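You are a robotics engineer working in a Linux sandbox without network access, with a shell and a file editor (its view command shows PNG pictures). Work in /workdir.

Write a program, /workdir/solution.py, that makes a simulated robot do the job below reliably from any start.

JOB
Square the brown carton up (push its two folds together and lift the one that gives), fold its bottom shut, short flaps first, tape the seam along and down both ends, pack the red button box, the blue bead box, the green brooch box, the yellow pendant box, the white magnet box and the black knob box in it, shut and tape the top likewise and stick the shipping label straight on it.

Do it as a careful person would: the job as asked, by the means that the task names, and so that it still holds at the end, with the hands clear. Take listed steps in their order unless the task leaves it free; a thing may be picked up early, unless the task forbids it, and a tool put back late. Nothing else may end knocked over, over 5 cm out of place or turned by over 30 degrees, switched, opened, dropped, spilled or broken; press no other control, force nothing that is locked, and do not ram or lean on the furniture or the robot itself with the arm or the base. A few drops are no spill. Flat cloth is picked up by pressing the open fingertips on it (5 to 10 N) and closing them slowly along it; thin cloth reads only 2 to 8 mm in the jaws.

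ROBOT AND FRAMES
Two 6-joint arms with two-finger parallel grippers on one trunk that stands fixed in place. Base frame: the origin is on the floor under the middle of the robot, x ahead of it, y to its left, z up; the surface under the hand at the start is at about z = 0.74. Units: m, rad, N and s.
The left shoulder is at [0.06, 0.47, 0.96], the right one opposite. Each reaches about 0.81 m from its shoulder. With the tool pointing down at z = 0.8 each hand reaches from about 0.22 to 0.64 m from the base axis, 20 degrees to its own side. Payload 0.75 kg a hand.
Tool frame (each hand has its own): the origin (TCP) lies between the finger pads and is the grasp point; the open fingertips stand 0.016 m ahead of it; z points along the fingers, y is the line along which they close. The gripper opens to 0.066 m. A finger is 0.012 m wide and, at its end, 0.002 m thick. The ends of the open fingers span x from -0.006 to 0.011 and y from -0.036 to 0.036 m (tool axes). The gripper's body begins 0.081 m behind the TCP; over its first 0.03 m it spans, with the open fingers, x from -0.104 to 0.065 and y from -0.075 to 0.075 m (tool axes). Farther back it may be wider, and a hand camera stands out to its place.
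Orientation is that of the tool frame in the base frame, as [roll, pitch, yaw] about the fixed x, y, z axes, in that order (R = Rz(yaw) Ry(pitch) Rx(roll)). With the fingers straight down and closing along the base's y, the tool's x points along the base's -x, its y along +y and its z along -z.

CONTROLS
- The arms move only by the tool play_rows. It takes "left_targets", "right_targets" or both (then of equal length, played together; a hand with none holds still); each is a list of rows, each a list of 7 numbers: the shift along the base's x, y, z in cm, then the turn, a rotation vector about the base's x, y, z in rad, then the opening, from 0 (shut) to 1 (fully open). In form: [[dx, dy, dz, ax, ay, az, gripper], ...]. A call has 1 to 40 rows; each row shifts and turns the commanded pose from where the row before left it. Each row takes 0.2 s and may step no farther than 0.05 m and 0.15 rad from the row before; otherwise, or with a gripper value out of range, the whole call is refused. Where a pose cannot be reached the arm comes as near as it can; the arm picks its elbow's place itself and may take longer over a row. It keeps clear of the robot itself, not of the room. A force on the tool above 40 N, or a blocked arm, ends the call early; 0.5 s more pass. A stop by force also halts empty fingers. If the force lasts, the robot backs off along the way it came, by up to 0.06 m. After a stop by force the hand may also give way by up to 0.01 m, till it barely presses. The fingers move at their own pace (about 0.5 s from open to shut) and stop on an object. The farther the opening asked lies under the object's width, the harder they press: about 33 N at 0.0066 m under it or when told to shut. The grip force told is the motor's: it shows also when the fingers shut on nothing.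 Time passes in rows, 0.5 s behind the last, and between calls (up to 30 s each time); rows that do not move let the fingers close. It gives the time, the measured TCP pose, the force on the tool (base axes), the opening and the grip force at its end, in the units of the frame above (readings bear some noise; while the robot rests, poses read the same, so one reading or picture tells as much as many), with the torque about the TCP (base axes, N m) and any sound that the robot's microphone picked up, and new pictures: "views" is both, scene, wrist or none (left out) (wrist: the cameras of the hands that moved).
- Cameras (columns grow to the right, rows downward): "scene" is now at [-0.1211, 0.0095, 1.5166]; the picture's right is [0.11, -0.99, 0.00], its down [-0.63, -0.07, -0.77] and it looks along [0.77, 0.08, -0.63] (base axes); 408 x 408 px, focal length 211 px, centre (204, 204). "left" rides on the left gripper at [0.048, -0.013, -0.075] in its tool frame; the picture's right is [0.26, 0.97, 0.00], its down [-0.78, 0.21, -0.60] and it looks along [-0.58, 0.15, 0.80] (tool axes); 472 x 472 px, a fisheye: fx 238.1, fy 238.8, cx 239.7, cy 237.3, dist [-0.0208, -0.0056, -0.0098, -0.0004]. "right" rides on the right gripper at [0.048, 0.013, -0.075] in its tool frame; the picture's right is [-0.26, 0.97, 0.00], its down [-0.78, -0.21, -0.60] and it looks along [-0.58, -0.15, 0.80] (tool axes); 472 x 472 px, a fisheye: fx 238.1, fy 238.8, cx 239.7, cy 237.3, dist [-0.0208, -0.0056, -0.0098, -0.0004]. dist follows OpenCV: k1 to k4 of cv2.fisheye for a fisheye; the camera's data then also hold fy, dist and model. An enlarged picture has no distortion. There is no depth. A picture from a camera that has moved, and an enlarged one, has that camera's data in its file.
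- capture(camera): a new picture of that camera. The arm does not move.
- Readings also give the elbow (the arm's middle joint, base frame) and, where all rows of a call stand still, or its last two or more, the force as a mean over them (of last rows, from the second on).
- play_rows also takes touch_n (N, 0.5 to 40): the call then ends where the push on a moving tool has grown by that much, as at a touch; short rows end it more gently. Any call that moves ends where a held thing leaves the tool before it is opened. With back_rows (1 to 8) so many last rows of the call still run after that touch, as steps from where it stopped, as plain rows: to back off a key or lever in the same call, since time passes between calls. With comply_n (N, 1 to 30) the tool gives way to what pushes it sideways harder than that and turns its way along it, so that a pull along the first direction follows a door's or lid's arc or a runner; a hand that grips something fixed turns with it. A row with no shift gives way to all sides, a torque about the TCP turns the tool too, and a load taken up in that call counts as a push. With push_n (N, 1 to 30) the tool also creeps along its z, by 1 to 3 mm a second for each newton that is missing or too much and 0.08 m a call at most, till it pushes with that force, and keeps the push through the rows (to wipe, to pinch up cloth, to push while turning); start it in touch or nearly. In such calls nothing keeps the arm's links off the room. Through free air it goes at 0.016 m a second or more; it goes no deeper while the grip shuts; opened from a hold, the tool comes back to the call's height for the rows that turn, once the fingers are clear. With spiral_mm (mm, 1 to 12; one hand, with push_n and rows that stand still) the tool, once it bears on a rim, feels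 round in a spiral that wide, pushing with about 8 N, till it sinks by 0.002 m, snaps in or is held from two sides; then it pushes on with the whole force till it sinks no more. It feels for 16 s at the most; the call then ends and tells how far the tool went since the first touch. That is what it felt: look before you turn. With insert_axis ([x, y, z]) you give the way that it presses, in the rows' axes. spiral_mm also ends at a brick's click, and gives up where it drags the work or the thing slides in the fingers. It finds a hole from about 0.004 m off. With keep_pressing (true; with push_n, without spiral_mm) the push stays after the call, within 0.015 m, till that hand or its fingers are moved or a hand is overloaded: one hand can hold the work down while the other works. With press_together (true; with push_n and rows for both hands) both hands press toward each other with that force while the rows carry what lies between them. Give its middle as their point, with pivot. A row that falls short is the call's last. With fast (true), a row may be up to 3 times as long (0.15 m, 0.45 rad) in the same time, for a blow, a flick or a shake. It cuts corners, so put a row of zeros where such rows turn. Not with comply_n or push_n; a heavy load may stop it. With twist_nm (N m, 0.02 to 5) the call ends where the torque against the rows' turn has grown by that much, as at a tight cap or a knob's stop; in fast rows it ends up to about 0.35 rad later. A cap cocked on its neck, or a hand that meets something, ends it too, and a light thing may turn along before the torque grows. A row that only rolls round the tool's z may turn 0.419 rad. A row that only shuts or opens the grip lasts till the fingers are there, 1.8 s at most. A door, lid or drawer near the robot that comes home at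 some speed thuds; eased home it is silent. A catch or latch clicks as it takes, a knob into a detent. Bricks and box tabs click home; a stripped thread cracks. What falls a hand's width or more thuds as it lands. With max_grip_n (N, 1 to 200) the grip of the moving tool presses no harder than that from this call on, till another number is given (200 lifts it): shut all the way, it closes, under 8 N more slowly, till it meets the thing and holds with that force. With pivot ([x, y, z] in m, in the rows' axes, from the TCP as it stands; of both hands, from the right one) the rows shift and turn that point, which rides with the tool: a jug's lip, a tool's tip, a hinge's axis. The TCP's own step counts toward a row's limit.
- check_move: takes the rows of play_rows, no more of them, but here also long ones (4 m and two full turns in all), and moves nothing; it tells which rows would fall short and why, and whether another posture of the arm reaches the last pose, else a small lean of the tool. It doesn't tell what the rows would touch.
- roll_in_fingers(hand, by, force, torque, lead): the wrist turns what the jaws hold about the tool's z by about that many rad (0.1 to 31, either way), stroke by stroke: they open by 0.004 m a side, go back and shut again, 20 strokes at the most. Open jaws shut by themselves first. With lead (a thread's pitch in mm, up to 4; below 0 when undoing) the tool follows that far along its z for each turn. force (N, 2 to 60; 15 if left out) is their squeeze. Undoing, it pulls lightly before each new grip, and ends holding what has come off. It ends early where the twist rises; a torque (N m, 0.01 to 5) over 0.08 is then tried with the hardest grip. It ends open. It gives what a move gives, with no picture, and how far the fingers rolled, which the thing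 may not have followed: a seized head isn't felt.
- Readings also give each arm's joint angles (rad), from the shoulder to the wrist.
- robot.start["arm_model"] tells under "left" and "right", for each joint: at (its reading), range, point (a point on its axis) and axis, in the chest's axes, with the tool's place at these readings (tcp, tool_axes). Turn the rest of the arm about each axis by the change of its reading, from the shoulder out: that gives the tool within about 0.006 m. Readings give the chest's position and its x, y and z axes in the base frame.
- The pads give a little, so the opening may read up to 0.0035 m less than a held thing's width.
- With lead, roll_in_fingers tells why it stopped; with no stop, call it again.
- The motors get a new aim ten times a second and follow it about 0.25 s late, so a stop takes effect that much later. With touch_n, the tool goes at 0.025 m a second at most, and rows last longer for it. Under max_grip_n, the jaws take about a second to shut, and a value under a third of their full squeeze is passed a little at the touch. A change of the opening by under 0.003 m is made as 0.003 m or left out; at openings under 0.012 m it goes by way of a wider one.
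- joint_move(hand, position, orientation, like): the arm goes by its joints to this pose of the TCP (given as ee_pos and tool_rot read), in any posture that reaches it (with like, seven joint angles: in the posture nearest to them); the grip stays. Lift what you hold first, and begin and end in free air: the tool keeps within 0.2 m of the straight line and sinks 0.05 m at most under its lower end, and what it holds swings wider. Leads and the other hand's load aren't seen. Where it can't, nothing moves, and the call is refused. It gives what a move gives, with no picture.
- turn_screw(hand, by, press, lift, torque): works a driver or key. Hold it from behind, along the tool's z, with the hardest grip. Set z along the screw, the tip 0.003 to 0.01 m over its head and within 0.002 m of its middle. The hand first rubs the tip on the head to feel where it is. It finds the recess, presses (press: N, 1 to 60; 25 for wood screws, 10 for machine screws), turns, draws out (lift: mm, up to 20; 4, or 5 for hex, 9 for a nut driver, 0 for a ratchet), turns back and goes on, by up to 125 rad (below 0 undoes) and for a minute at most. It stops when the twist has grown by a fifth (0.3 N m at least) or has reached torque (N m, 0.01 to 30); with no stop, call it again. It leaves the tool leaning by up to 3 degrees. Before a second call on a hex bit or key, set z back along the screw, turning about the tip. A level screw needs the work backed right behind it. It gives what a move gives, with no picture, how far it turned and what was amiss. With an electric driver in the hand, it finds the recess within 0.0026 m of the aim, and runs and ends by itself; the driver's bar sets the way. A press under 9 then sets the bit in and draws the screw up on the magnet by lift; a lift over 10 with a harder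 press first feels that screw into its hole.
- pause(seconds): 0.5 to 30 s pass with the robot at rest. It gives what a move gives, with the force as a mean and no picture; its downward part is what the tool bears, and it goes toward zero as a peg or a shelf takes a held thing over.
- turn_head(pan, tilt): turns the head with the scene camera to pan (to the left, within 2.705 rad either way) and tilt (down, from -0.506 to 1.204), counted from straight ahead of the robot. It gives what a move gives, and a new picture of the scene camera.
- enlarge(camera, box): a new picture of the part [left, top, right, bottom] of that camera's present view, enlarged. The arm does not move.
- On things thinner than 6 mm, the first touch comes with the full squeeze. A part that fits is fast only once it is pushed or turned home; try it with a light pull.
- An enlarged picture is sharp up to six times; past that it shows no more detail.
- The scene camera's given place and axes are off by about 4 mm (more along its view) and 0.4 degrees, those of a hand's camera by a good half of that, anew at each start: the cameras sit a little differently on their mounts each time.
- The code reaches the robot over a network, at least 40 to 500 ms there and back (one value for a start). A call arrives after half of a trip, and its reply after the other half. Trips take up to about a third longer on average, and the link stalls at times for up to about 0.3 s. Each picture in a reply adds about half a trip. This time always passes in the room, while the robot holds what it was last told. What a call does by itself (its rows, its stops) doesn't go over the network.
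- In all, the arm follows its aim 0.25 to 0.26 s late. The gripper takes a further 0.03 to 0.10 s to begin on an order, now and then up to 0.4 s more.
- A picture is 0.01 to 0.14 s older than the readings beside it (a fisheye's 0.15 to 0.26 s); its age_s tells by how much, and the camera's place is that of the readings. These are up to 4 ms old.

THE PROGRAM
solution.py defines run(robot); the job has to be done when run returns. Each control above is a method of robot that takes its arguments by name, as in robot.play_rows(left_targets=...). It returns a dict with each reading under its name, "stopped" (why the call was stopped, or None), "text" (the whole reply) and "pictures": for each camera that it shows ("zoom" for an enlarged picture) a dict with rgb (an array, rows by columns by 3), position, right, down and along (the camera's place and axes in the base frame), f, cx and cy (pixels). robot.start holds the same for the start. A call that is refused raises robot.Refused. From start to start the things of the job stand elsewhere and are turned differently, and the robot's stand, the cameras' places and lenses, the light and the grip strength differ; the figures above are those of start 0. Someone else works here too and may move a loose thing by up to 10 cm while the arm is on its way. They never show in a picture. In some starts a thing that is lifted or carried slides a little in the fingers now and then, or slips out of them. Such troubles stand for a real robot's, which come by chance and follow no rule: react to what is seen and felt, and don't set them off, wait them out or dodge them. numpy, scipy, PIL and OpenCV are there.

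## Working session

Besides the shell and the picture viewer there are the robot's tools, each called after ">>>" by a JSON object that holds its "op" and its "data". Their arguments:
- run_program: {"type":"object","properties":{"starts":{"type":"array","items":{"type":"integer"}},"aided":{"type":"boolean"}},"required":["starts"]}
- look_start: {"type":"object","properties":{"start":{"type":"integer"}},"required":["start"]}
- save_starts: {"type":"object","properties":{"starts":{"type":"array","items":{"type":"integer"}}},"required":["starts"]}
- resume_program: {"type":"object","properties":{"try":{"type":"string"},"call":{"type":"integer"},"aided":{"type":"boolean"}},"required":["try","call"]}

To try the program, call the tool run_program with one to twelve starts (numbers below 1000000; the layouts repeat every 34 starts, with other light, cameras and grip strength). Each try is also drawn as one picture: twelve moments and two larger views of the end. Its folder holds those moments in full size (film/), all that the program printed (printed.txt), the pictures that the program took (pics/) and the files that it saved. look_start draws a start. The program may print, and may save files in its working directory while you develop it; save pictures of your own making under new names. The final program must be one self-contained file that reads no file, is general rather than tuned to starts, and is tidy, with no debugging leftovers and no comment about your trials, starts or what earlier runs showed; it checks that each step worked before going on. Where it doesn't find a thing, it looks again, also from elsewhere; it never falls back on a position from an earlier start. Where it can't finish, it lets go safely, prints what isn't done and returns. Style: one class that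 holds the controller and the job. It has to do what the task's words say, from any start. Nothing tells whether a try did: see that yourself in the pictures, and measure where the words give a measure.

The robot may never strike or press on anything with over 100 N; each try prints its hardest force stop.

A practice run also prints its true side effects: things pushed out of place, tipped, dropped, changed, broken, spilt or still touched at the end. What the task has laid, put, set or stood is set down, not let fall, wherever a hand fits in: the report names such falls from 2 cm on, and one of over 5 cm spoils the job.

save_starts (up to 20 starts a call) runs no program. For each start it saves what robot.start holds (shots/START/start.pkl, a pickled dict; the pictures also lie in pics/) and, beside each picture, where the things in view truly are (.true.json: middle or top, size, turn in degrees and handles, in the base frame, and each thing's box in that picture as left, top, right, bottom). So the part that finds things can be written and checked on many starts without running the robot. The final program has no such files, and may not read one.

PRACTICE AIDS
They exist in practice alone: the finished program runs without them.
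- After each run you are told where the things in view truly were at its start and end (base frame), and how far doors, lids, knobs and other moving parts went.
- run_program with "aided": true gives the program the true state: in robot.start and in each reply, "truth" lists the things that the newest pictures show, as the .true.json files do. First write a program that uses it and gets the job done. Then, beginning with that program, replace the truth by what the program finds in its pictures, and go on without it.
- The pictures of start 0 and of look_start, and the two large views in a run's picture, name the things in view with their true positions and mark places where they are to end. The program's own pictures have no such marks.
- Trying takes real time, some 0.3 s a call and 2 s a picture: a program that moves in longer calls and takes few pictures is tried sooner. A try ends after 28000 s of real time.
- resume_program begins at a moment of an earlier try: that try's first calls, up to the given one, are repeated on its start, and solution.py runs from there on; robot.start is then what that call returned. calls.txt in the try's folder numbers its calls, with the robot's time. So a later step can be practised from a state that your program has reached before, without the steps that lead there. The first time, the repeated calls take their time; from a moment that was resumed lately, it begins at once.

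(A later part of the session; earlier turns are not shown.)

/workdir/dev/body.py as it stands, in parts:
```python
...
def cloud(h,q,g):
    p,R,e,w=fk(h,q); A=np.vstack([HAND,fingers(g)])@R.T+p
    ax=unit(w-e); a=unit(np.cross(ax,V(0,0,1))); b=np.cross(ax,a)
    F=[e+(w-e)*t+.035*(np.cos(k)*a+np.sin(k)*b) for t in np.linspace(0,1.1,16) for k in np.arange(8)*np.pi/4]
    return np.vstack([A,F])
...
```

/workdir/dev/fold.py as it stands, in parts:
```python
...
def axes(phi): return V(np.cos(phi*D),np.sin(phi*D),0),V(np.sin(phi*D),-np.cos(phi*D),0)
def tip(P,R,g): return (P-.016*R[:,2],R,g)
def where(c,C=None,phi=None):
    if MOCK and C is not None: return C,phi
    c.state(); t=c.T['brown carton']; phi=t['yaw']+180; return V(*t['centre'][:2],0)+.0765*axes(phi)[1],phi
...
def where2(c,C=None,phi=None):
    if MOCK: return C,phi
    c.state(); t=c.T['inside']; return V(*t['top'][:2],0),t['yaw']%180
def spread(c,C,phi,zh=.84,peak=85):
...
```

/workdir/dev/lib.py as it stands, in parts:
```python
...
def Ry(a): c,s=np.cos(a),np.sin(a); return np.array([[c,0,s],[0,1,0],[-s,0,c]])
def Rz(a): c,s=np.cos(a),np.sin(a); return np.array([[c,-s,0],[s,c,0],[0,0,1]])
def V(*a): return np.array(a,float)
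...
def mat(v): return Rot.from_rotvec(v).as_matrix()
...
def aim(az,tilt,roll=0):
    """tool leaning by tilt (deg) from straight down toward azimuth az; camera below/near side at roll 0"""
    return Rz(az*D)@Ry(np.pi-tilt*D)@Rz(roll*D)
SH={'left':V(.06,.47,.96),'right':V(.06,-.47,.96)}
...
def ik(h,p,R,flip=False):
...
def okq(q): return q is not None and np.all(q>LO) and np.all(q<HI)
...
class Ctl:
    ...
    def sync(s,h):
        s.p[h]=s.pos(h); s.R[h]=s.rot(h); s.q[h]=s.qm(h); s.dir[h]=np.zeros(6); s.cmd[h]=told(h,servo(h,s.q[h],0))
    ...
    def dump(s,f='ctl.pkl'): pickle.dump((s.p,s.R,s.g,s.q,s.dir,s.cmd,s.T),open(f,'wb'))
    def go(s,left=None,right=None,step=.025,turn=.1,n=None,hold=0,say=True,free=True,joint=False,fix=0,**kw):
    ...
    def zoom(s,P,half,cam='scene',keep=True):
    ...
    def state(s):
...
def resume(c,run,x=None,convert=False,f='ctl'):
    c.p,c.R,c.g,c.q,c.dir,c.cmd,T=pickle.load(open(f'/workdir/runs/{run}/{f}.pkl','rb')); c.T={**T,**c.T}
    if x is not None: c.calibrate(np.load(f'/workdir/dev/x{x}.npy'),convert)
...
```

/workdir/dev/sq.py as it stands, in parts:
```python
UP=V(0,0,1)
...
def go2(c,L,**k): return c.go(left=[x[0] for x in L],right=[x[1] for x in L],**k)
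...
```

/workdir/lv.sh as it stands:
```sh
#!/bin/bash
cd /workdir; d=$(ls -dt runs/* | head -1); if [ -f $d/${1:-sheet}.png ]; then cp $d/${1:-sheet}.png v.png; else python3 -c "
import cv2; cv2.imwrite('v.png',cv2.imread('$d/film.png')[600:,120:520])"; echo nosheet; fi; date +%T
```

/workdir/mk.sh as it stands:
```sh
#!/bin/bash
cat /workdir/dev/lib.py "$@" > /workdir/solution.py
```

```bash
cd /workdir; cat >> dev/fold.py <<'E'
def flip(c,C,phi,C2,w,H,k,lean=55,a0=25,turn=65):
    def at(th,out,dz=0):
        t=th*D; f=min(1,th/70); Q=Rz((phi-90)*(1-f)*D)
        x=(w/2*np.cos(t)-H/2*np.sin(t)+H/2)*(th>70)+(th<=70)*f*(w/2*np.cos(70*D)-H/2*np.sin(70*D)+H/2)
        M=C+(C2-C)*f+V(x,0,.74+w/2*np.sin(t)+H/2*np.cos(t)+dz)
        return [tip(M+Q@Ry(-t)@V(k[0],s*(.11+out),k[1]),Q@Ry((a0-min(th,turn))*D)@aim(-90*s,lean,-90*s),0) for s in(1,-1)]
    a=at(0,.04,.04); c.go(left=a[0],right=a[1],joint=True,say=False); go2(c,[at(0,.02)],fix=1,say=False)
    go2(c,[at(0,-.008)],free=False,step=.008,hold=1)
    go2(c,[at(0,-.008,.015)]+[at(t,-.008,.015) for t in(15,30,45,60)],free=False,step=.012,turn=.08); c.state(); c.zoom(C+.85*UP,.2)
    go2(c,[at(70,-.008,.003),at(80,-.008),at(90,-.008,-.003)],free=False,step=.008); c.state()
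    go2(c,[at(90,.025),at(90,.04,.05)],say=False); c.state()
def pack(c,C,phi,name,s,t,lean=20):
    h='left'; u,v=axes(phi); b=c.T[name]; P=V(*b['centre'][:2],.780); az=phi-90 if t>0 else phi-270
    a0=(b['yaw']+45)%90-45-(0 if t>0 else 90); R=aim(a0,lean)
    c.go(left=(P+.14*UP,R,1),joint=True,say=False); c.go(left=(P+.04*UP,R,1),fix=1,say=False); c.go(left=(P,R,1),step=.012,say=False)
    c.go(left=(None,None,0),hold=4,max_grip_n=15); c.go(left=(P+.19*UP,R,0),say=False)
    Q=mat(-v*np.sign(s)*22*D)
    if (Q@UP)@u*s>0: Q=Q.T
    R=Q@aim(az,lean); G=C+s*u+t*v+(.748+.028*Q[2,2]+.026*np.sqrt(1-Q[2,2]**2)+.002)*UP
    c.go(left=(G+.19*UP-.03*t/abs(t)*v-.8*s*u,R,0),joint=True,say=False); c.go(left=(G+.11*(Q@UP)-.01*t/abs(t)*v,R,0),fix=1,say=False)
    c.go(left=(G,R,0),step=.012,free=False); c.zoom(C+.86*UP,.17); c.go(left=(None,None,.88),hold=2,free=False,say=False)
    c.go(left=[(G+.06*(Q@UP),R,.88),(G+.19*UP-.8*s*u,R,.88)],step=.02,say=False); c.state()
    b=c.T[name]; d=np.array(b['centre'])-C; print('  box',np.round([d@u,d@v,d[2]],3),b['yaw'],b.get('tilt'))
E
cat > dev/e32.py <<'E'
LIMIT=900
def main(c):
    resume(c,'056_start4',4,False)
    for h in SH: c.sync(h); c.g[h]=1
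    C,phi=where(c,V(.40,.04,0),90)
    c.go(left=(V(.4,.24,1.0),aim(-90,35),0),right=(V(.4,-.16,1.0),aim(90,35),0),joint=True,say=False)
    flip(c,C,phi,V(.41,.04,0),.15,.175,(.03,.026))
    t=c.T['brown carton']; print(t,c.T['inside'])
    C=V(.41,.04,0) if MOCK else V(t['centre'][0]+.0365,t['centre'][1],0)
    flip(c,C,90,V(.39,.05,0),.175,.15,(-.005,.015)); c.dump('ctl0.pkl')
    C,phi=where2(c,V(.39,.05,0),90)
    c.go(left=(V(.4,.24,1.02),aim(-90,35),0),right=(V(.4,-.16,1.02),aim(90,35),0),joint=True,say=False)
    spread(c,C,phi); c.zoom(V(.4,.04,.85),.2); c.go(right=(V(.4,-.25,1.02),aim(90,20),0),say=False); c.dump('ctl1.pkl')
    C,phi=where2(c,C,phi)
    for n,s,t in(('red button box',.056,.036),('blue bead box',-.056,.036),('green brooch box',0,.036),('yellow pendant box',.056,-.036),('white magnet box',-.056,-.036),('black knob box',0,-.036)):
        pack(c,C,phi,n,s,t); C,phi=where2(c,C,phi)
    c.go(left=(V(.4,.3,1.02),aim(-90,20),1),joint=True,say=False); c.zoom(V(.4,.04,.85),.2); c.cols=4; c.size=340
E
./mk.sh dev/sq.py dev/fold.py dev/e32.py; timeout 100 python3 dev/mock.py 4 056_start4 2>&1 | tail -12
```

```text
    try: main(c)
         ~~~~^^^
  File "/workdir/solution.py", line 425, in main
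    pack(c,C,phi,n,s,t); C,phi=where2(c,C,phi)
    ~~~~^^^^^^^^^^^^^^^
  File "/workdir/solution.py", line 406, in pack
    c.go(left=(G+.19*UP-.03*t/abs(t)*v-.8*s*u,R,0),joint=True,say=False); c.go(left=(G+.11*(Q@UP)-.01*t/abs(t)*v,R,0),fix=1,say=False)
    ~~~~^^^^^^^^^^^^^^^^^^^^^^^^^^^^^^^^^^^^^^^^^^^^^^^^^^^^^^^^^^^^^^^^
  File "/workdir/solution.py", line 103, in go
    q1=ik(h,p1,R1,joint=='flip'); assert okq(q1),(h,p1,q1)
                                         ~~~^^^^
AssertionError: ('left', array([0.384 , 0.0612, 0.9757]), None)
```

```bash
cd /workdir; python3 - <<'E'
s=open('dev/fold.py').read()
s=s.replace("""c.go(left=(G+.19*UP-.03*t/abs(t)*v-.8*s*u,R,0),joint=True,say=False); c.go(left=(G+.11*(Q@UP)-.01*t/abs(t)*v,R,0),fix=1,say=False)""","""Rh=Q@aim(az,lean if t>0 else 5); Hi=G+.175*UP-.5*s*u
    c.go(left=(Hi,Rh,0),joint=True,say=False); c.go(left=(G+.08*(Q@UP)-.003*t/abs(t)*v,R,0),fix=1,say=False)""")
s=s.replace("(G+.19*UP-.8*s*u,R,.88)","(Hi,Rh,.88)")
open('dev/fold.py','w').write(s)
E
./mk.sh dev/sq.py dev/fold.py dev/e32.py; timeout 100 python3 dev/mock.py 4 056_start4 2>&1 | tail -12
```

```text
WARN ['main:416', 'run:179'] gap 0.023 joint step (np.float64(0.12202157228530863), 'left', np.float64(1.0627531302353002))
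WARN ['spread:384', 'main:423'] gap 0.016 joint step (np.float64(0.07256355594997488), 'left', np.float64(1.0705205804327105))
WARN ['go2:194', 'spread:384'] gap 0.019 joint step (np.float64(0.06553386238949477), 'right', np.float64(0.9966668573076949))
WARN ['go2:194', 'spread:385'] gap 0.019 joint step (np.float64(0.06692770524872138), 'right', np.float64(0.8678458093193823))
WARN ['go2:194', 'spread:386'] gap 0.018 joint step (np.float64(0.09632199577531508), 'left', np.float64(1.0017491292252731))
WARN ['main:423', 'run:179'] gap 0.017 joint step (np.float64(0.10227196929247373), 'right', np.float64(1.0671690177742665))
mock ok 175 s 105 calls
```

>>> {"op": "resume_program", "data": {"try": "056_start4", "call": 220, "aided": true}}

```text
start 4: the program crashed; ended at 379 s after 82 calls; force stops 12, the hardest at 52 N; side effects: button box on the floor; order board was pushed out of place; picture: runs/059_start4/film.png
truly, at the start (base frame, m): red button box middle [0.395, 0.397, 0.769], turned -87.0 degrees; brown carton inside top [0.423, 0.1, 0.818], turned -90.0 degrees; blue bead box middle [0.395, 0.303, 0.769], turned -94.0 degrees; green brooch box middle [0.485, 0.397, 0.769], turned -89.0 degrees; yellow pendant box middle [0.485, 0.303, 0.769], turned -87.0 degrees; white magnet box middle [0.575, 0.397, 0.769], turned -94.0 degrees; black knob box middle [0.575, 0.303, 0.769], turned -89.0 degrees; shipping label middle [0.5, -0.407, 0.827], turned -90.0 degrees; brown carton back bottom flap middle [0.379, -0.05, 0.751], turned to 0.0 degrees (shut 90.0, open 0.0); brown carton front bottom flap middle [0.379, 0.1, 0.742], turned to 0.0 degrees (shut 90.0, open 0.0); brown carton left bottom flap middle [0.383, 0.13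, 0.748], turned to 0.0 degrees (shut 90.0, open 0.0); brown carton back wall middle [0.466, -0.05, 0.751], turned to 178.0 degrees (shut 90.0, open 0.0); brown carton left wall middle [0.465, 0.13, 0.748], turned to 2.0 degrees (shut 90.0, open 0.0); brown carton back top flap middle [0.552, -0.05, 0.751], turned to 0.0 degrees (shut 90.0, open 0.0); brown carton front top flap middle [0.552, 0.1, 0.742], turned to 0.0 degrees (shut 90.0, open 0.0); brown carton left top flap middle [0.548, 0.13, 0.748], turned to 0.0 degrees (shut 90.0, open 0.0)
truly, at the end (base frame, m): brown carton middle [0.389, 0.146, 0.864], turned -17.0 degrees; red button box middle [0.062, 0.263, 0.026], turned -175.0 degrees; brown carton inside top [0.412, 0.219, 0.906], turned -17.0 degrees; blue bead box middle [0.574, -0.072, 0.757], turned -141.0 degrees; green brooch box middle [0.449, 0.312, 0.896], turned -16.0 degrees; yellow pendant box middle [0.453, 0.357, 0.769], turned -104.0 degrees; white magnet box middle [0.566, 0.42, 0.769], turned -112.0 degrees; shipping label middle [0.5, -0.407, 0.827], turned -90.0 degrees; brown carton back bottom flap middle [0.424, 0.256, 0.912], turned to 90.3 degrees (shut 90.0, open 0.0); brown carton back wall middle [0.435, 0.293, 0.864], turned to 90.3 degrees (shut 90.0, open 0.0); brown carton right bottom flap middle [0.477, 0.199, 0.908], turned to 90.0 degrees (shut 90.0, open 0.0); brown carton front bottom flap middle [0.4, 0.183, 0.912], turned to 90.2 degrees (shut 90.0, open 0.0); brown carton left bottom flap middle [0.346, 0.24, 0.908], turned to 90.0 degrees (shut 90.0, open 0.0); brown carton back top flap middle [0.434, 0.289, 0.778], turned to 5.6 degrees (shut 90.0, open 0.0); brown carton left wall middle [0.31, 0.251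, 0.864], turned to 89.7 degrees (shut 90.0, open 0.0); order board middle [0.467, 0.403, 0.746], turned -108.0 degrees
truly, parts that move: brown carton back bottom flap turns from 90 (shut) to 0 (open) degrees: 0 at the start, 0 to 90.3 on the way, 90.3 at the end; brown carton front bottom flap turns from 90 (shut) to 0 (open) degrees: 0 at the start, 0 to 90.3 on the way, 90.2 at the end; brown carton left bottom flap turns from 90 (shut) to 0 (open) degrees: 0 at the start, 0 to 90 on the way, 90 at the end; brown carton back wall turns from 90 (shut) to 0 (open) degrees: 178 at the start, 90.2 to 178 on the way, 90.3 at the end; brown carton left wall turns from 90 (shut) to 0 (open) degrees: 2 at the start, 2 to 89.8 on the way, 89.7 at the end; brown carton back top flap turns from 90 (shut) to 0 (open) degrees: 0 at the start, 0 to 17.4 on the way, 5.6 at the end; brown carton front top flap turns from 90 (shut) to 0 (open) degrees: 0 at the start, 0 to 0.9 on the way, 0.3 at the end; brown carton left top flap turns from 90 (shut) to 0 (open) degrees: 0 at the start, 0 to 2.3 on the way, 2.3 at the end
eft hand): the force on the tool passed its limit at 47 N (the readings are from after the stop); the commanded pose is now the measured one
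    C[0.393, 0.027, 0.873] yaw-65.0 tilt91 bbf=90 bw=90 fbf=90 in[0.465, 0.056, 0.914] -65.0 lbf=90 rbf=90 rtf=1 rw=90
  box [-0.06   0.061  0.93 ] -99.0 6
    C[0.393, 0.027, 0.873] yaw-65.0 tilt91 bbf=90 bw=90 fbf=90 in[0.465, 0.056, 0.914] -65.0 lbf=90 rbf=90 rtf=1 rw=90
t353 l[485 398 779] e[ 0  1 -1] r0.5 F[-1  1  6] w50.3/16
    [] stopped in row 4 (left hand): the force on the tool passed its limit at 48 N (the readings are from after the stop); the commanded pose is now the measured one
t362 l[512  70 935] e[ 14  -1 157] r8.1 F[-3  2  2] w51.1/14
   STOP ['stopped in row 6 (left hand): the force on the tool passed its limit at 45 N (the readings']
    [] stopped in row 5 (left hand): the force on the tool passed its limit at 43 N (the readings are from after the stop); the commanded pose is now the measured one
    C[0.413, 0.074, 0.864] yaw-49.0 tilt90 bbf=90 bw=90 fbf=90 in[0.471, 0.125, 0.906] -49.0 lbf=90 rbf=90 rtf=1 rw=90
  box [-0.008  0.05   0.93 ] -65.0 0
    C[0.413, 0.074, 0.864] yaw-49.0 tilt90 bbf=90 bw=90 fbf=90 in[0.471, 0.125, 0.906] -49.0 lbf=90 rbf=90 rtf=1 rw=90
    ['heard: thud'] None
    [] stopped in row 3 (left hand): the force on the tool passed its limit at 49 N (the readings are from after the stop); the commanded pose is now the measured one
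    [] stopped in row 5 (left hand): the force on the tool passed its limit at 52 N (the readings are from after the stop); the commanded pose is now the measured one
t378 l[498 293 942] e[1 0 0] r0.4 F[-1  1  0] w0.0/4
Traceback (most recent call last):
  File "solution.py", line 179, in run
    try: main(c)
         ~~~~^^^
  File "solution.py", line 426, in main
    pack(c,C,phi,n,s,t); C,phi=where2(c,C,phi)
    ~~~~^^^^^^^^^^^^^^^
  File "solution.py", line 407, in pack
    c.go(left=(Hi,Rh,0),joint=True,say=False); c.go(left=(G+.08*(Q@UP)-.003*t/abs(t)*v,R,0),fix=1,say=False)
    ~~~~^^^^^^^^^^^^^^^^^^^^^^^^^^^^^^^^^^^^^
  File "solution.py", line 103, in go
    q1=ik(h,p1,R1,joint=='flip'); assert okq(q1),(h,p1,q1)
                                         ~~~^^^^
AssertionError: ('left', array([0.4255, 0.1225, 0.9607]), None)
```

```bash
cd /workdir; ./lv.sh
```

```text
15:54:10
```

View /workdir/v.png

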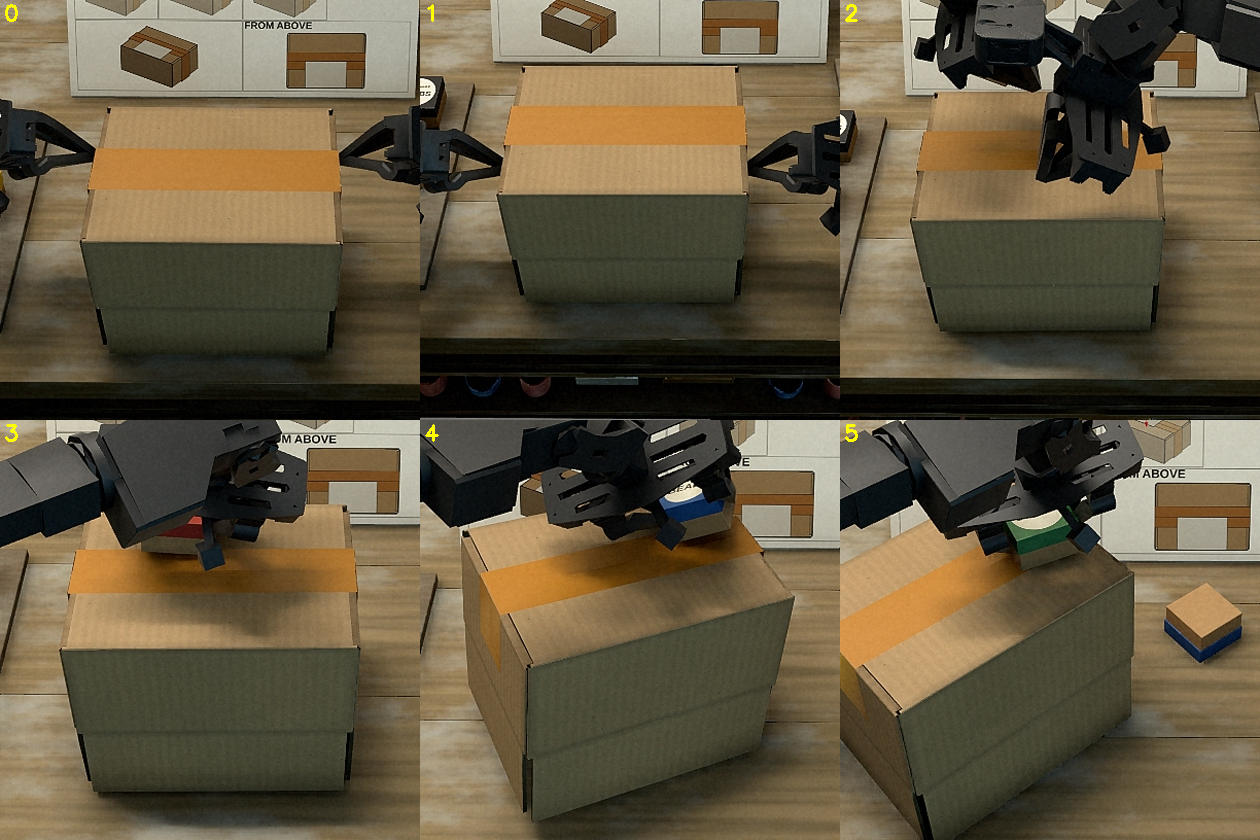

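```bash
cd /workdir; head -22 runs/059_start4/printed.txt | cut -c1-260
```

```text
    C[0.326, 0.042, 0.864] yaw-90.0 tilt90 bbf=90 bw=90 fbf=90 in[0.403, 0.042, 0.906] -90.0 lbf=90 lw=90 rbf=90 rw=90
t260 l[441 165 858] e[ 5  8 -4] r0.8 F[-8 13  3] w0.0/25 r[440 -81 857] e[ 4 -8 -4] r0.8 F[ -8 -15   3] w0.0/26
t265 l[429 163 909] e[ 7  8 -1] r1.5 F[ 6  5 -1] w0.0/26 r[429 -83 909] e[ 6 -8 -2] r1.4 F[ 7 -4 -4] w0.0/26
    C[0.326, 0.041, 0.864] yaw-90.0 tilt90 bbf=90 bw=90 fbf=90 in[0.402, 0.041, 0.906] -90.0 lbf=90 ltf=0 lw=90 rbf=90 rtf=-0 rw=90
t268 l[383 163 846] e[ 5  8 -3] r1.7 F[4 7 4] w0.0/26 r[383 -83 843] e[ 5 -8 -6] r1.8 F[ 2 -7  3] w0.0/26
    C[0.323, 0.04, 0.864] yaw-90.0 tilt90 fbf=90 in[0.4, 0.04, 0.906] -90.0 lbf=90 ltf=0 lw=90 rbf=90 rtf=-0 rw=90
    C[0.322, 0.04, 0.864] yaw-90.0 tilt90 bbf=90 fbf=90 in[0.399, 0.041, 0.906] -90.0 lbf=90 ltf=0 lw=90 rbf=90 rtf=-0 rw=90
{'name': 'brown carton', 'centre': [0.322, 0.04, 0.864], 'size': [0.21, 0.096, 0.004], 'yaw': -90.0, 'tilt': 90, 'foot_top_z': [0.816, 0.912]} {'name': 'brown carton inside', 'top': [0.399, 0.041, 0.906], 'size': [0.198, 0.138], 'yaw': -90.0}
t276 l[358 162 836] e[ 0  7 -3] r1.1 F[-6 16  4] w0.0/26 r[363 -84 834] e[ 5 -8 -4] r1.0 F[ -8 -18   3] w0.0/26
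t280 l[396 170 877] e[ 2  6 -2] r1.1 F[2 7 4] w0.0/26 r[401 -76 874] e[ 7 -9 -5] r1.1 F[ 2 -6  3] w0.0/26
    C[0.335, 0.047, 0.864] yaw-90.0 tilt90 bbf=90 fbf=90 in[0.411, 0.047, 0.906] -90.0 lbf=90 ltf=0 lw=90 rbf=90 rtf=-0 rw=90
t283 l[371 172 825] e[ 2  7 -2] r1.5 F[3 7 3] w0.0/26 r[376 -74 822] e[ 7 -9 -5] r1.4 F[ 3 -6  2] w0.0/26
    C[0.334, 0.048, 0.864] yaw-89.0 tilt90 fbf=90 ftf=1 in[0.411, 0.049, 0.906] -89.0 lbf=90 ltf=0 lw=90 rbf=90 rtf=2 rw=90
    C[0.332, 0.047, 0.864] yaw-89.0 tilt90 bbf=90 fbf=90 in[0.408, 0.049, 0.906] -89.0 lbf=90 ltf=1 lw=90 rbf=90 rtf=2 rw=90
    C[0.332, 0.047, 0.864] yaw-89.0 tilt90 bbf=90 fbf=90 in[0.408, 0.049, 0.906] -89.0 lbf=90 ltf=1 lw=90 rbf=90 rtf=2 rw=90
t295 l[467  57 932] e[-59  -2  70] r2.0 F[ 5 -3  6] w0.0/26 r[366  40 931] e[76  1 69] r2.9 F[-2 -2  2] w0.0/26
   STOP ['stopped in row 3 (right hand): the force on the tool passed its limit at 50 N (the reading']
    C[0.341, 0.047, 0.864] yaw-89.0 tilt90 bbf=90 bw=90 fbf=90 in[0.418, 0.049, 0.906] -89.0 lbf=90 lw=90 rbf=90 rw=90
    C[0.347, 0.048, 0.864] yaw-89.0 tilt90 bbf=90 bw=90 fbf=90 in[0.423, 0.049, 0.906] -89.0 lbf=90 lw=90 rbf=90 rw=90
    C[0.347, 0.048, 0.864] yaw-89.0 tilt90 bbf=90 bw=90 fbf=90 in[0.423, 0.049, 0.906] -89.0 lbf=90 lw=90 rbf=90 rw=90
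t310 l[393 396 780] e[-2 -1  0] r0.7 F[0 2 1] w50.3/15
    [] stopped in row 5 (left hand): the force on the tool passed its limit at 44 N (the readings are from after the stop); the commanded pose is now the measured one
```

```bash
cd /workdir; cat > dev/k5.py <<'E'
import sys; sys.path.insert(0,'/workdir/dev')
from lib import *
from body import cloud
C=V(.41,.04,0)
for roll in (-90,90):
  for lean in (30,35,40):
    print('roll',roll,'lean',lean)
    for h,s in(('left',1),('right',-1)):
      o=[]
      for a in range(60,-61,-15):
        R=Ry(a*D)@aim(-90*s,lean,roll*s); P=C+V(0,s*.107,.835)-.016*R[:,2]; q=ik(h,P,R)
        if q is None: o.append('   --   '); continue
        cl=cloud(h,q,0); o.append('%d:%.2f/%d/%d%s'%(a,q[4],cl[np.abs(cl[:,1]-C[1])>.13,2].min()*1000,q[5]/D,'' if okq(q) else 'X'))
      print('  ',h[0],*o)
E
timeout 100 python3 dev/k5.py
```

```text
roll -90 lean 30
   l 60:1.82/773/34 45:1.59/809/24 30:1.32/843/17 15:1.04/848/10 0:0.73/853/3 -15:0.40/848/-7 -30:0.11/843/-72 -45:0.38/832/-160 -60:0.77/809/-171
   r 60:1.84/773/47 45:1.60/809/35 30:1.33/843/27 15:1.04/848/21 0:0.73/853/16 -15:0.40/848/14 -30:0.07/843/39 -45:0.31/832/176X -60:0.67/809/177X
roll -90 lean 35
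   l 60:1.75/769/31 45:1.53/804/21 30:1.28/840/13 15:1.01/846/4 0:0.72/851/-6 -15:0.42/846/-25 -30:0.24/841/-86 -45:0.45/828/-146 -60:0.81/806/-164
   r 60:1.74/769/42 45:1.52/804/31 30:1.27/840/22 15:0.99/846/14 0:0.69/851/7 -15:0.38/846/-4 -30:0.10/841/-68 -45:0.34/828/-161 -60:0.69/806/-173
roll -90 lean 40
   l 60:1.68/766/28 45:1.48/798/18 30:1.24/833/8 15:0.99/844/-2 0:0.73/848/-16 -15:0.48/844/-40 -30:0.37/837/-90 -45:0.55/824/-137 -60:0.87/803/-158X
   r 60:1.65/766/38 45:1.45/798/27 30:1.21/833/17 15:0.95/844/7 0:0.67/848/-3 -15:0.40/844/-24 -30:0.23/837/-85 -45:0.41/824/-145X -60:0.73/803/-164
roll 90 lean 30
   l 60:1.82/809/-145 45:1.59/832/-155 30:1.32/843/-162 15:1.04/848/-169 0:0.73/853/-176X -15:0.40/848/172 -30:0.11/843/107 -45:0.38/809/19 -60:0.77/773/8
   r 60:1.84/809/-132 45:1.60/832/-144 30:1.33/843/-152 15:1.04/848/-158 0:0.73/853/-163 -15:0.40/848/-165 -30:0.07/843/-140 -45:0.31/809/-3 -60:0.67/773/-2
roll 90 lean 35
   l 60:1.75/806/-148 45:1.53/828/-158 30:1.28/841/-166 15:1.01/846/-175X 0:0.72/851/173 -15:0.42/846/154 -30:0.24/840/93 -45:0.45/804/33 -60:0.81/769/15
   r 60:1.74/806/-137 45:1.52/828/-148 30:1.27/841/-157 15:0.99/846/-165 0:0.69/851/-172 -15:0.38/846/175X -30:0.10/840/111 -45:0.34/804/18 -60:0.69/769/6
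roll 90 lean 40
   l 60:1.68/803/-151 45:1.48/824/-161 30:1.24/837/-171 15:0.99/844/177X 0:0.73/848/163 -15:0.48/844/139 -30:0.37/833/89 -45:0.55/798/42 -60:0.87/766/21X
   r 60:1.65/803/-141 45:1.45/824/-152 30:1.21/837/-162 15:0.95/844/-172 0:0.67/848/176X -15:0.40/844/155 -30:0.23/833/94 -45:0.41/798/34X -60:0.73/766/15
```

```bash
cd /workdir; sed -i 's/def flip(c,C,phi,C2,w,H,k,lean=55,a0=25,turn=65)/def flip(c,C,phi,C2,w,H,k,lean=35,a0=45,turn=57)/' dev/fold.py
python3 - <<'E'
s=open('dev/e32.py').read()
s=s.replace("print(t,c.T['inside'])","print(t,c.T['inside']); assert MOCK or t['tilt']!=90")
s=s.replace("(-.005,.015)); c.dump('ctl0.pkl')","(-.002,.022)); c.dump('ctl0.pkl'); assert MOCK or c.T['inside']['top'][2]<.76")
s=s.replace("pack(c,C,phi,n,s,t); C,phi=where2(c,C,phi)","pack(c,C,phi,n,s,t); C,phi=where2(c,C,phi); assert MOCK or c.T[n]['centre'][2]<.79")
open('dev/e32.py','w').write(s)
E
./mk.sh dev/sq.py dev/fold.py dev/e32.py; timeout 100 python3 dev/mock.py 4 056_start4 2>&1 | tail -12
```

```text
WARN ['main:416', 'run:179'] gap 0.023 joint step (np.float64(0.12202157228530863), 'left', np.float64(1.0627531302353002))
WARN ['spread:384', 'main:423'] gap 0.016 joint step (np.float64(0.07263168933559894), 'left', np.float64(1.070453781193393))
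WARN ['go2:194', 'spread:384'] gap 0.019 joint step (np.float64(0.06551312265397813), 'right', np.float64(0.9966670606928144))
WARN ['go2:194', 'spread:385'] gap 0.019 joint step (np.float64(0.06692686309258733), 'right', np.float64(0.8678458089549363))
WARN ['go2:194', 'spread:386'] gap 0.018 joint step (np.float64(0.09632220469432262), 'left', np.float64(1.0017494625113033))
WARN ['main:423', 'run:179'] gap 0.017 joint step (np.float64(0.10227196926325521), 'right', np.float64(1.0671690177741597))
mock ok 174 s 105 calls
```

>>> {"op": "resume_program", "data": {"try": "056_start4", "call": 220, "aided": true}}

```text
start 4: the program crashed; ended at 285 s after 24 calls; force stops 0; side effects: none; picture: runs/060_start4/film.png
truly, at the start (base frame, m): red button box middle [0.395, 0.397, 0.769], turned -87.0 degrees; brown carton inside top [0.423, 0.1, 0.818], turned -90.0 degrees; blue bead box middle [0.395, 0.303, 0.769], turned -94.0 degrees; green brooch box middle [0.485, 0.397, 0.769], turned -89.0 degrees; yellow pendant box middle [0.485, 0.303, 0.769], turned -87.0 degrees; white magnet box middle [0.575, 0.397, 0.769], turned -94.0 degrees; black knob box middle [0.575, 0.303, 0.769], turned -89.0 degrees; shipping label middle [0.5, -0.407, 0.827], turned -90.0 degrees; brown carton back bottom flap middle [0.379, -0.05, 0.751], turned to 0.0 degrees (shut 90.0, open 0.0); brown carton front bottom flap middle [0.379, 0.1, 0.742], turned to 0.0 degrees (shut 90.0, open 0.0); brown carton left bottom flap middle [0.383, 0.13, 0.748], turned to 0.0 degrees (shut 90.0, open 0.0); brown carton back wall middle [0.466, -0.05, 0.751], turned to 178.0 degrees (shut 90.0, open 0.0); brown carton left wall middle [0.465, 0.13, 0.748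], turned to 2.0 degrees (shut 90.0, open 0.0); brown carton back top flap middle [0.552, -0.05, 0.751], turned to 0.0 degrees (shut 90.0, open 0.0); brown carton front top flap middle [0.552, 0.1, 0.742], turned to 0.0 degrees (shut 90.0, open 0.0); brown carton left top flap middle [0.548, 0.13, 0.748], turned to 0.0 degrees (shut 90.0, open 0.0)
truly, at the end (base frame, m): brown carton middle [0.464, 0.049, 0.79], turned -90.0 degrees; red button box middle [0.395, 0.397, 0.769], turned -87.0 degrees; blue bead box middle [0.395, 0.303, 0.769], turned -94.0 degrees; green brooch box middle [0.485, 0.397, 0.769], turned -89.0 degrees; yellow pendant box middle [0.485, 0.303, 0.769], turned -87.0 degrees; white magnet box middle [0.575, 0.397, 0.769], turned -94.0 degrees; black knob box middle [0.575, 0.303, 0.769], turned -89.0 degrees; shipping label middle [0.5, -0.407, 0.827], turned -90.0 degrees; brown carton left top flap middle [0.388, 0.156, 0.872], turned to 0.6 degrees (shut 90.0, open 0.0); brown carton right top flap middle [0.386, -0.058, 0.872], turned to -0.3 degrees (shut 90.0, open 0.0); brown carton right wall middle [0.386, -0.058, 0.79], turned to 89.8 degrees (shut 90.0, open 0.0); brown carton left wall middle [0.388, 0.156, 0.79], turned to 89.8 degrees (shut 90.0, open 0.0); brown carton back top flap middle [0.311, 0.05, 0.876], turned to 1.3 degrees (shut 90.0, open 0.0); brown carton right bottom flap middle [0.387, -0.019, 0.746], turned to 89.9 degrees (shut 90.0, open 0.0); brown carton left bottom flap middle [0.388, 0.118, 0.746], turned to 89.9 degrees (shut 90.0, open 0.0); brown carton front top flap middle [0.463, 0.049, 0.876], turned to 1.3 degrees (shut 90.0, open 0.0)
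truly, parts that move: brown carton back bottom flap turns from 90 (shut) to 0 (open) degrees: 0 at the start, 0 to 90.3 on the way, 90.2 at the end; brown carton front bottom flap turns from 90 (shut) to 0 (open) degrees: 0 at the start, 0 to 90.3 on the way, 90.3 at the end; brown carton left bottom flap turns from 90 (shut) to 0 (open) degrees: 0 at the start, 0 to 90 on the way, 89.9 at the end; brown carton back wall turns from 90 (shut) to 0 (open) degrees: 178 at the start, 90.2 to 178 on the way, 90.2 at the end; brown carton left wall turns from 90 (shut) to 0 (open) degrees: 2 at the start, 2 to 89.8 on the way, 89.8 at the end; brown carton back top flap turns from 90 (shut) to 0 (open) degrees: 0 at the start, 0 to 1.3 on the way, 1.3 at the end; brown carton front top flap turns from 90 (shut) to 0 (open) degrees: 0 at the start, 0 to 1.3 on the way, 1.3 at the end; brown carton left top flap turns from 90 (shut) to 0 (open) degrees: 0 at the start, 0 to 0.6 on the way, 0.6 at the end
    C[0.326, 0.042, 0.864] yaw-90.0 tilt90 bbf=90 bw=90 fbf=90 in[0.403, 0.042, 0.906] -90.0 lbf=90 lw=90 rbf=90 rw=90
t261 l[449 161 862] e[ 7  8 -1] r0.8 F[-11  14   4] w0.0/25 r[447 -76 862] e[ 5 -7 -1] r0.6 F[-14 -18   4] w0.0/26
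t265 l[433 159 913] e[ 7  8 -3] r1.0 F[ 7  4 -1] w0.0/26 r[432 -79 911] e[ 7 -8 -4] r1.2 F[ 8 -3 -2] w0.0/26
    C[0.37, 0.039, 0.815] yaw-90.0 tilt31 bw=90 in[0.373, 0.041, 0.902] -90.0 lbf=90 ltf=0 lw=90 rbf=90 rtf=-0 rw=90
t268 l[391 159 856] e[10  8  1] r1.5 F[ 3 12  7] w0.0/25 r[391 -80 853] e[ 9 -9 -2] r1.3 F[  3 -15   7] w0.0/26
    C[0.377, 0.04, 0.742] yaw-90.0 tilt0 bbf=90 bw=90 in[0.335, 0.04, 0.818] -90.0 lbf=90 ltf=1 lw=90 rbf=90 rtf=-0 rw=90
    C[0.376, 0.041, 0.742] yaw-90.0 tilt0 bbf=90 bw=90 in[0.333, 0.041, 0.818] -90.0 lbf=90 ltf=1 lw=90 rbf=90 rtf=-0 rw=90
{'name': 'brown carton', 'centre': [0.376, 0.041, 0.742], 'size': [0.21, 0.096, 0.004], 'yaw': -90.0, 'tilt': 0, 'foot_top_z': [0.74, 0.743]} {'name': 'brown carton inside', 'top': [0.333, 0.041, 0.818], 'size': [0.198, 0.138], 'yaw': -90.0}
t276 l[424 160 846] e[4 8 0] r1.0 F[-11  16   5] w0.0/26 r[421 -78 846] e[ 1 -8  0] r0.5 F[-12 -17   5] w0.0/25
t280 l[407 167 889] e[ 7  7 -1] r1.1 F[ 7  4 -2] w0.0/26 r[404 -72 886] e[ 4 -9 -4] r1.1 F[ 7 -3 -2] w0.0/26
    C[0.468, 0.046, 0.795] yaw-91.0 tilt57 btf=1 bw=90 lbf=90 ltf=1 lw=90 rbf=90 rtf=-0 rw=90
t283 l[373 169 833] e[ 7  8 -2] r1.3 F[ 4 10  5] w0.0/26 r[370 -70 831] e[ 5 -9 -4] r1.0 F[  2 -10   6] w0.0/26
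    C[0.465, 0.049, 0.79] yaw-91.0 tilt90 btf=1 bw=90 lbf=90 ltf=1 lw=90 rbf=90 rtf=-0 rw=90
    C[0.464, 0.049, 0.79] yaw-90.0 tilt90 btf=1 bw=90 ftf=1 lbf=90 ltf=1 lw=90 rbf=90 rtf=-0 rw=90
Traceback (most recent call last):
  File "solution.py", line 179, in run
    try: main(c)
         ~~~~^^^
  File "solution.py", line 420, in main
    flip(c,C,90,V(.39,.05,0),.175,.15,(-.002,.022)); c.dump('ctl0.pkl'); assert MOCK or c.T['inside']['top'][2]<.76
                                                                                ^^^^^^^^^^^^^^^^^^^^^^^^^^^^^^^^^^^
AssertionError
```

```bash
cd /workdir; ./lv.sh
```

```text
15:56:38
```

View /workdir/v.png

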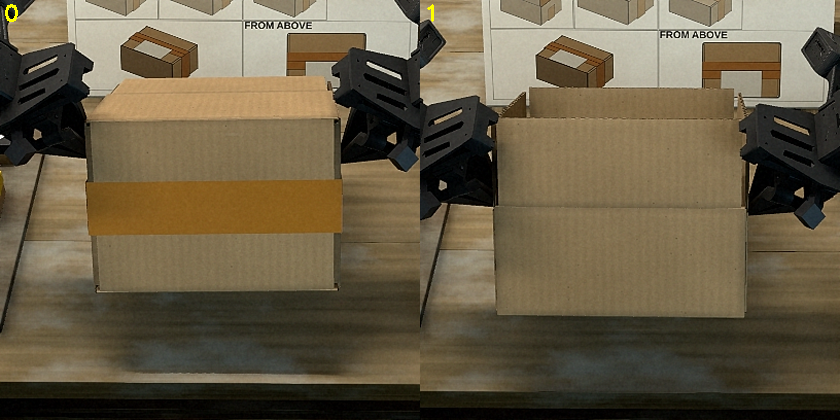

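```bash
cd /workdir
python3 - <<'E'
s=open('dev/fold.py').read()
s=s.replace("c.state(); t=c.T['inside']; return V(*t['top'][:2],0),t['yaw']%180","""c.state(); t=c.T['brown carton']; p=phi+(t['yaw']-phi+90)%180-90; v=axes(p)[1]; M=V(*t['centre'][:2],0); return M-np.sign((M-C)@v)*.0765*v,p""")
open('dev/fold.py','w').write(s)
s=open('dev/e32.py').read()
a=s.index("    resume("); b=s.index("    C,phi=where2(c,V(.39")
s=s[:a]+"    resume(c,'060_start4',4,False)\n"+s[b:]
open('dev/e33.py','w').write(s)
E
tail -3 runs/060_start4/calls.txt; ./mk.sh dev/sq.py dev/fold.py dev/e33.py; timeout 100 python3 dev/mock.py 4 060_start4 2>&1 | tail -3
```

```text
242 283.0 s capture
243 284.6 s play_rows
244 284.7 s capture
WARN ['go2:194', 'spread:386'] gap 0.018 joint step (np.float64(0.09632223691912611), 'left', np.float64(1.0017495138215695))
WARN ['main:416', 'run:179'] gap 0.017 joint step (np.float64(0.10227196923929682), 'right', np.float64(1.0671690177742779))
mock ok 143 s 84 calls
```

>>> {"op": "resume_program", "data": {"try": "060_start4", "call": 244, "aided": true}}

```text
start 4: the program ran to its end; ended at 450 s after 103 calls; force stops 0; side effects: none; picture: runs/061_start4/film.png
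truly, at the start (base frame, m): red button box middle [0.395, 0.397, 0.769], turned -87.0 degrees; brown carton inside top [0.423, 0.1, 0.818], turned -90.0 degrees; blue bead box middle [0.395, 0.303, 0.769], turned -94.0 degrees; green brooch box middle [0.485, 0.397, 0.769], turned -89.0 degrees; yellow pendant box middle [0.485, 0.303, 0.769], turned -87.0 degrees; white magnet box middle [0.575, 0.397, 0.769], turned -94.0 degrees; black knob box middle [0.575, 0.303, 0.769], turned -89.0 degrees; shipping label middle [0.5, -0.407, 0.827], turned -90.0 degrees; brown carton back bottom flap middle [0.379, -0.05, 0.751], turned to 0.0 degrees (shut 90.0, open 0.0); brown carton front bottom flap middle [0.379, 0.1, 0.742], turned to 0.0 degrees (shut 90.0, open 0.0); brown carton left bottom flap middle [0.383, 0.13, 0.748], turned to 0.0 degrees (shut 90.0, open 0.0); brown carton back wall middle [0.466, -0.05, 0.751], turned to 178.0 degrees (shut 90.0, open 0.0); brown carton left wall middle [0.465, 0.13, 0.748], turned to 2.0 degrees (shut 90.0, open 0.0); brown carton back top flap middle [0.552, -0.05, 0.751], turned to 0.0 degrees (shut 90.0, open 0.0); brown carton front top flap middle [0.552, 0.1, 0.742], turned to 0.0 degrees (shut 90.0, open 0.0); brown carton left top flap middle [0.548, 0.13, 0.748], turned to 0.0 degrees (shut 90.0, open 0.0)
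truly, at the end (base frame, m): brown carton middle [0.467, 0.044, 0.79], turned -91.0 degrees; red button box middle [0.427, 0.109, 0.764], turned -92.0 degrees; brown carton inside top [0.39, 0.046, 0.748], turned -91.0 degrees; blue bead box middle [0.426, -0.026, 0.764], turned -87.0 degrees; green brooch box middle [0.428, 0.042, 0.761], turned -91.0 degrees; yellow pendant box middle [0.359, 0.112, 0.764], turned 178.0 degrees; white magnet box middle [0.349, -0.028, 0.764], turned 172.0 degrees; black knob box middle [0.357, 0.043, 0.761], turned 178.0 degrees; shipping label middle [0.5, -0.407, 0.827], turned -90.0 degrees; brown carton left top flap middle [0.392, 0.152, 0.872], turned to 0.6 degrees (shut 90.0, open 0.0); brown carton right top flap middle [0.388, -0.061, 0.872], turned to -0.3 degrees (shut 90.0, open 0.0); brown carton left wall middle [0.392, 0.153, 0.79], turned to 89.8 degrees (shut 90.0, open 0.0); red tape gun middle [0.504, -0.262, 0.781], turned 0.0 degrees; order board middle [0.485, 0.35, 0.746], turned -90.0 degrees; brown carton right wall middle [0.388, -0.061, 0.79], turned to 89.8 degrees (shut 90.0, open 0.0); brown carton front top flap middle [0.487, 0.044, 0.87], turned to -32.8 degrees (shut 90.0, open 0.0)
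truly, parts that move: brown carton back bottom flap turns from 90 (shut) to 0 (open) degrees: 0 at the start, 0 to 90.3 on the way, 90.2 at the end; brown carton front bottom flap turns from 90 (shut) to 0 (open) degrees: 0 at the start, 0 to 90.3 on the way, 90.2 at the end; brown carton left bottom flap turns from 90 (shut) to 0 (open) degrees: 0 at the start, 0 to 90 on the way, 89.9 at the end; brown carton back wall turns from 90 (shut) to 0 (open) degrees: 178 at the start, 90.2 to 178 on the way, 90.2 at the end; brown carton left wall turns from 90 (shut) to 0 (open) degrees: 2 at the start, 2 to 89.8 on the way, 89.8 at the end; brown carton back top flap turns from 90 (shut) to 0 (open) degrees: 0 at the start, -70.2 to 1.3 on the way, -33.3 at the end; brown carton front top flap turns from 90 (shut) to 0 (open) degrees: 0 at the start, -69.1 to 1.3 on the way, -32.8 at the end; brown carton left top flap turns from 90 (shut) to 0 (open) degrees: 0 at the start, 0 to 0.6 on the way, 0.6 at the end
.465, 0.045, 0.79] yaw-91.0 tilt90 btf=-33 bw=90 ftf=-33 in[0.388, 0.047, 0.748] -91.0 ltf=1 lw=90 rtf=-0 rw=90
t312 l[398 399 781] e[3 2 1] r0.9 F[ 4 -1  0] w50.3/16
t321 l[428 101 784] e[ 3  0 -2] r0.1 F[ 1 -3  2] w50.3/16
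    C[0.465, 0.045, 0.79] yaw-91.0 tilt90 btf=-33 bw=90 fbf=90 ftf=-33 in[0.388, 0.047, 0.748] -91.0 lbf=90 ltf=1 lw=90 rtf=-0 rw=90
  box [0.062 0.036 0.764] -92.0 0
    C[0.465, 0.045, 0.79] yaw-91.0 tilt90 btf=-33 bw=90 fbf=90 ftf=-33 in[0.388, 0.047, 0.748] -91.0 lbf=90 ltf=1 lw=90 rtf=-0 rw=90
t334 l[396 301 779] e[ 1 -2 -1] r0.9 F[2 2 6] w50.3/14
t343 l[424  -8 785] e[ 0  3 -1] r0.3 F[-5  8  2] w50.3/15
    C[0.465, 0.045, 0.79] yaw-91.0 tilt90 btf=-33 bw=90 ftf=-33 in[0.388, 0.047, 0.748] -91.0 ltf=1 lw=90 rtf=-0 rw=90
  box [-0.061  0.035  0.764] -91.0 0
    C[0.465, 0.045, 0.79] yaw-91.0 tilt90 btf=-33 bw=90 ftf=-33 in[0.388, 0.047, 0.748] -91.0 ltf=1 lw=90 rtf=-0 rw=90
t357 l[485 397 779] e[ 0  0 -1] r0.5 F[-6  2  2] w50.3/16
t367 l[426  44 785] e[ 2 -2  7] r0.6 F[-4  4  9] w50.3/15
    C[0.467, 0.045, 0.79] yaw-91.0 tilt90 btf=-33 bw=90 ftf=-33 in[0.39, 0.046, 0.748] -91.0 ltf=1 lw=90 rtf=-0 rw=90
  box [-0.004  0.04   0.761] -91.0 0
    C[0.467, 0.045, 0.79] yaw-91.0 tilt90 btf=-33 bw=90 ftf=-33 in[0.39, 0.046, 0.748] -91.0 ltf=1 lw=90 rtf=-0 rw=90
t381 l[486 302 780] e[ 1 -1  0] r0.4 F[-4  1  2] w50.3/15
t392 l[357 103 789] e[1 0 4] r0.6 F[  7 -11  -3] w50.3/15
    C[0.467, 0.045, 0.79] yaw-91.0 tilt90 bbf=90 btf=-33 bw=90 ftf=-33 in[0.39, 0.046, 0.748] -91.0 lbf=90 ltf=1 lw=90 rtf=-0 rw=90
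  box [ 0.064 -0.033  0.764] 178.0 0
    C[0.467, 0.045, 0.79] yaw-91.0 tilt90 bbf=90 btf=-33 bw=90 ftf=-33 in[0.39, 0.046, 0.748] -91.0 lbf=90 ltf=1 lw=90 rtf=-0 rw=90
t406 l[575 400 780] e[0 3 0] r0.4 F[-10   1   2] w50.3/15
t417 l[354  -9 785] e[ 0  0 -1] r0.3 F[-7  9  2] w50.3/15
    C[0.467, 0.045, 0.79] yaw-91.0 tilt90 btf=-33 bw=90 ftf=-33 in[0.39, 0.046, 0.748] -91.0 ltf=1 lw=90 rtf=-0 rw=90
  box [-0.061 -0.037  0.764] 179.0 0
    C[0.467, 0.045, 0.79] yaw-91.0 tilt90 btf=-33 bw=90 ftf=-33 in[0.39, 0.046, 0.748] -91.0 ltf=1 lw=90 rtf=-0 rw=90
t431 l[576 302 780] e[ 1 -1  0] r0.3 F[-10   2   2] w50.7/15
t442 l[354  45 785] e[ 0 -2  7] r1.0 F[ 2  1 10] w50.3/15
    C[0.467, 0.044, 0.79] yaw-91.0 tilt90 btf=-33 bw=90 ftf=-33 in[0.39, 0.046, 0.748] -91.0 ltf=1 lw=90 rtf=-0 rw=90
  box [-0.004 -0.033  0.761] 178.0 0
    C[0.467, 0.044, 0.79] yaw-91.0 tilt90 btf=-33 bw=90 ftf=-33 in[0.39, 0.046, 0.748] -91.0 ltf=1 lw=90 rtf=-0 rw=90
```

```bash
cd /workdir; ./lv.sh
```

```text
16:01:33
```

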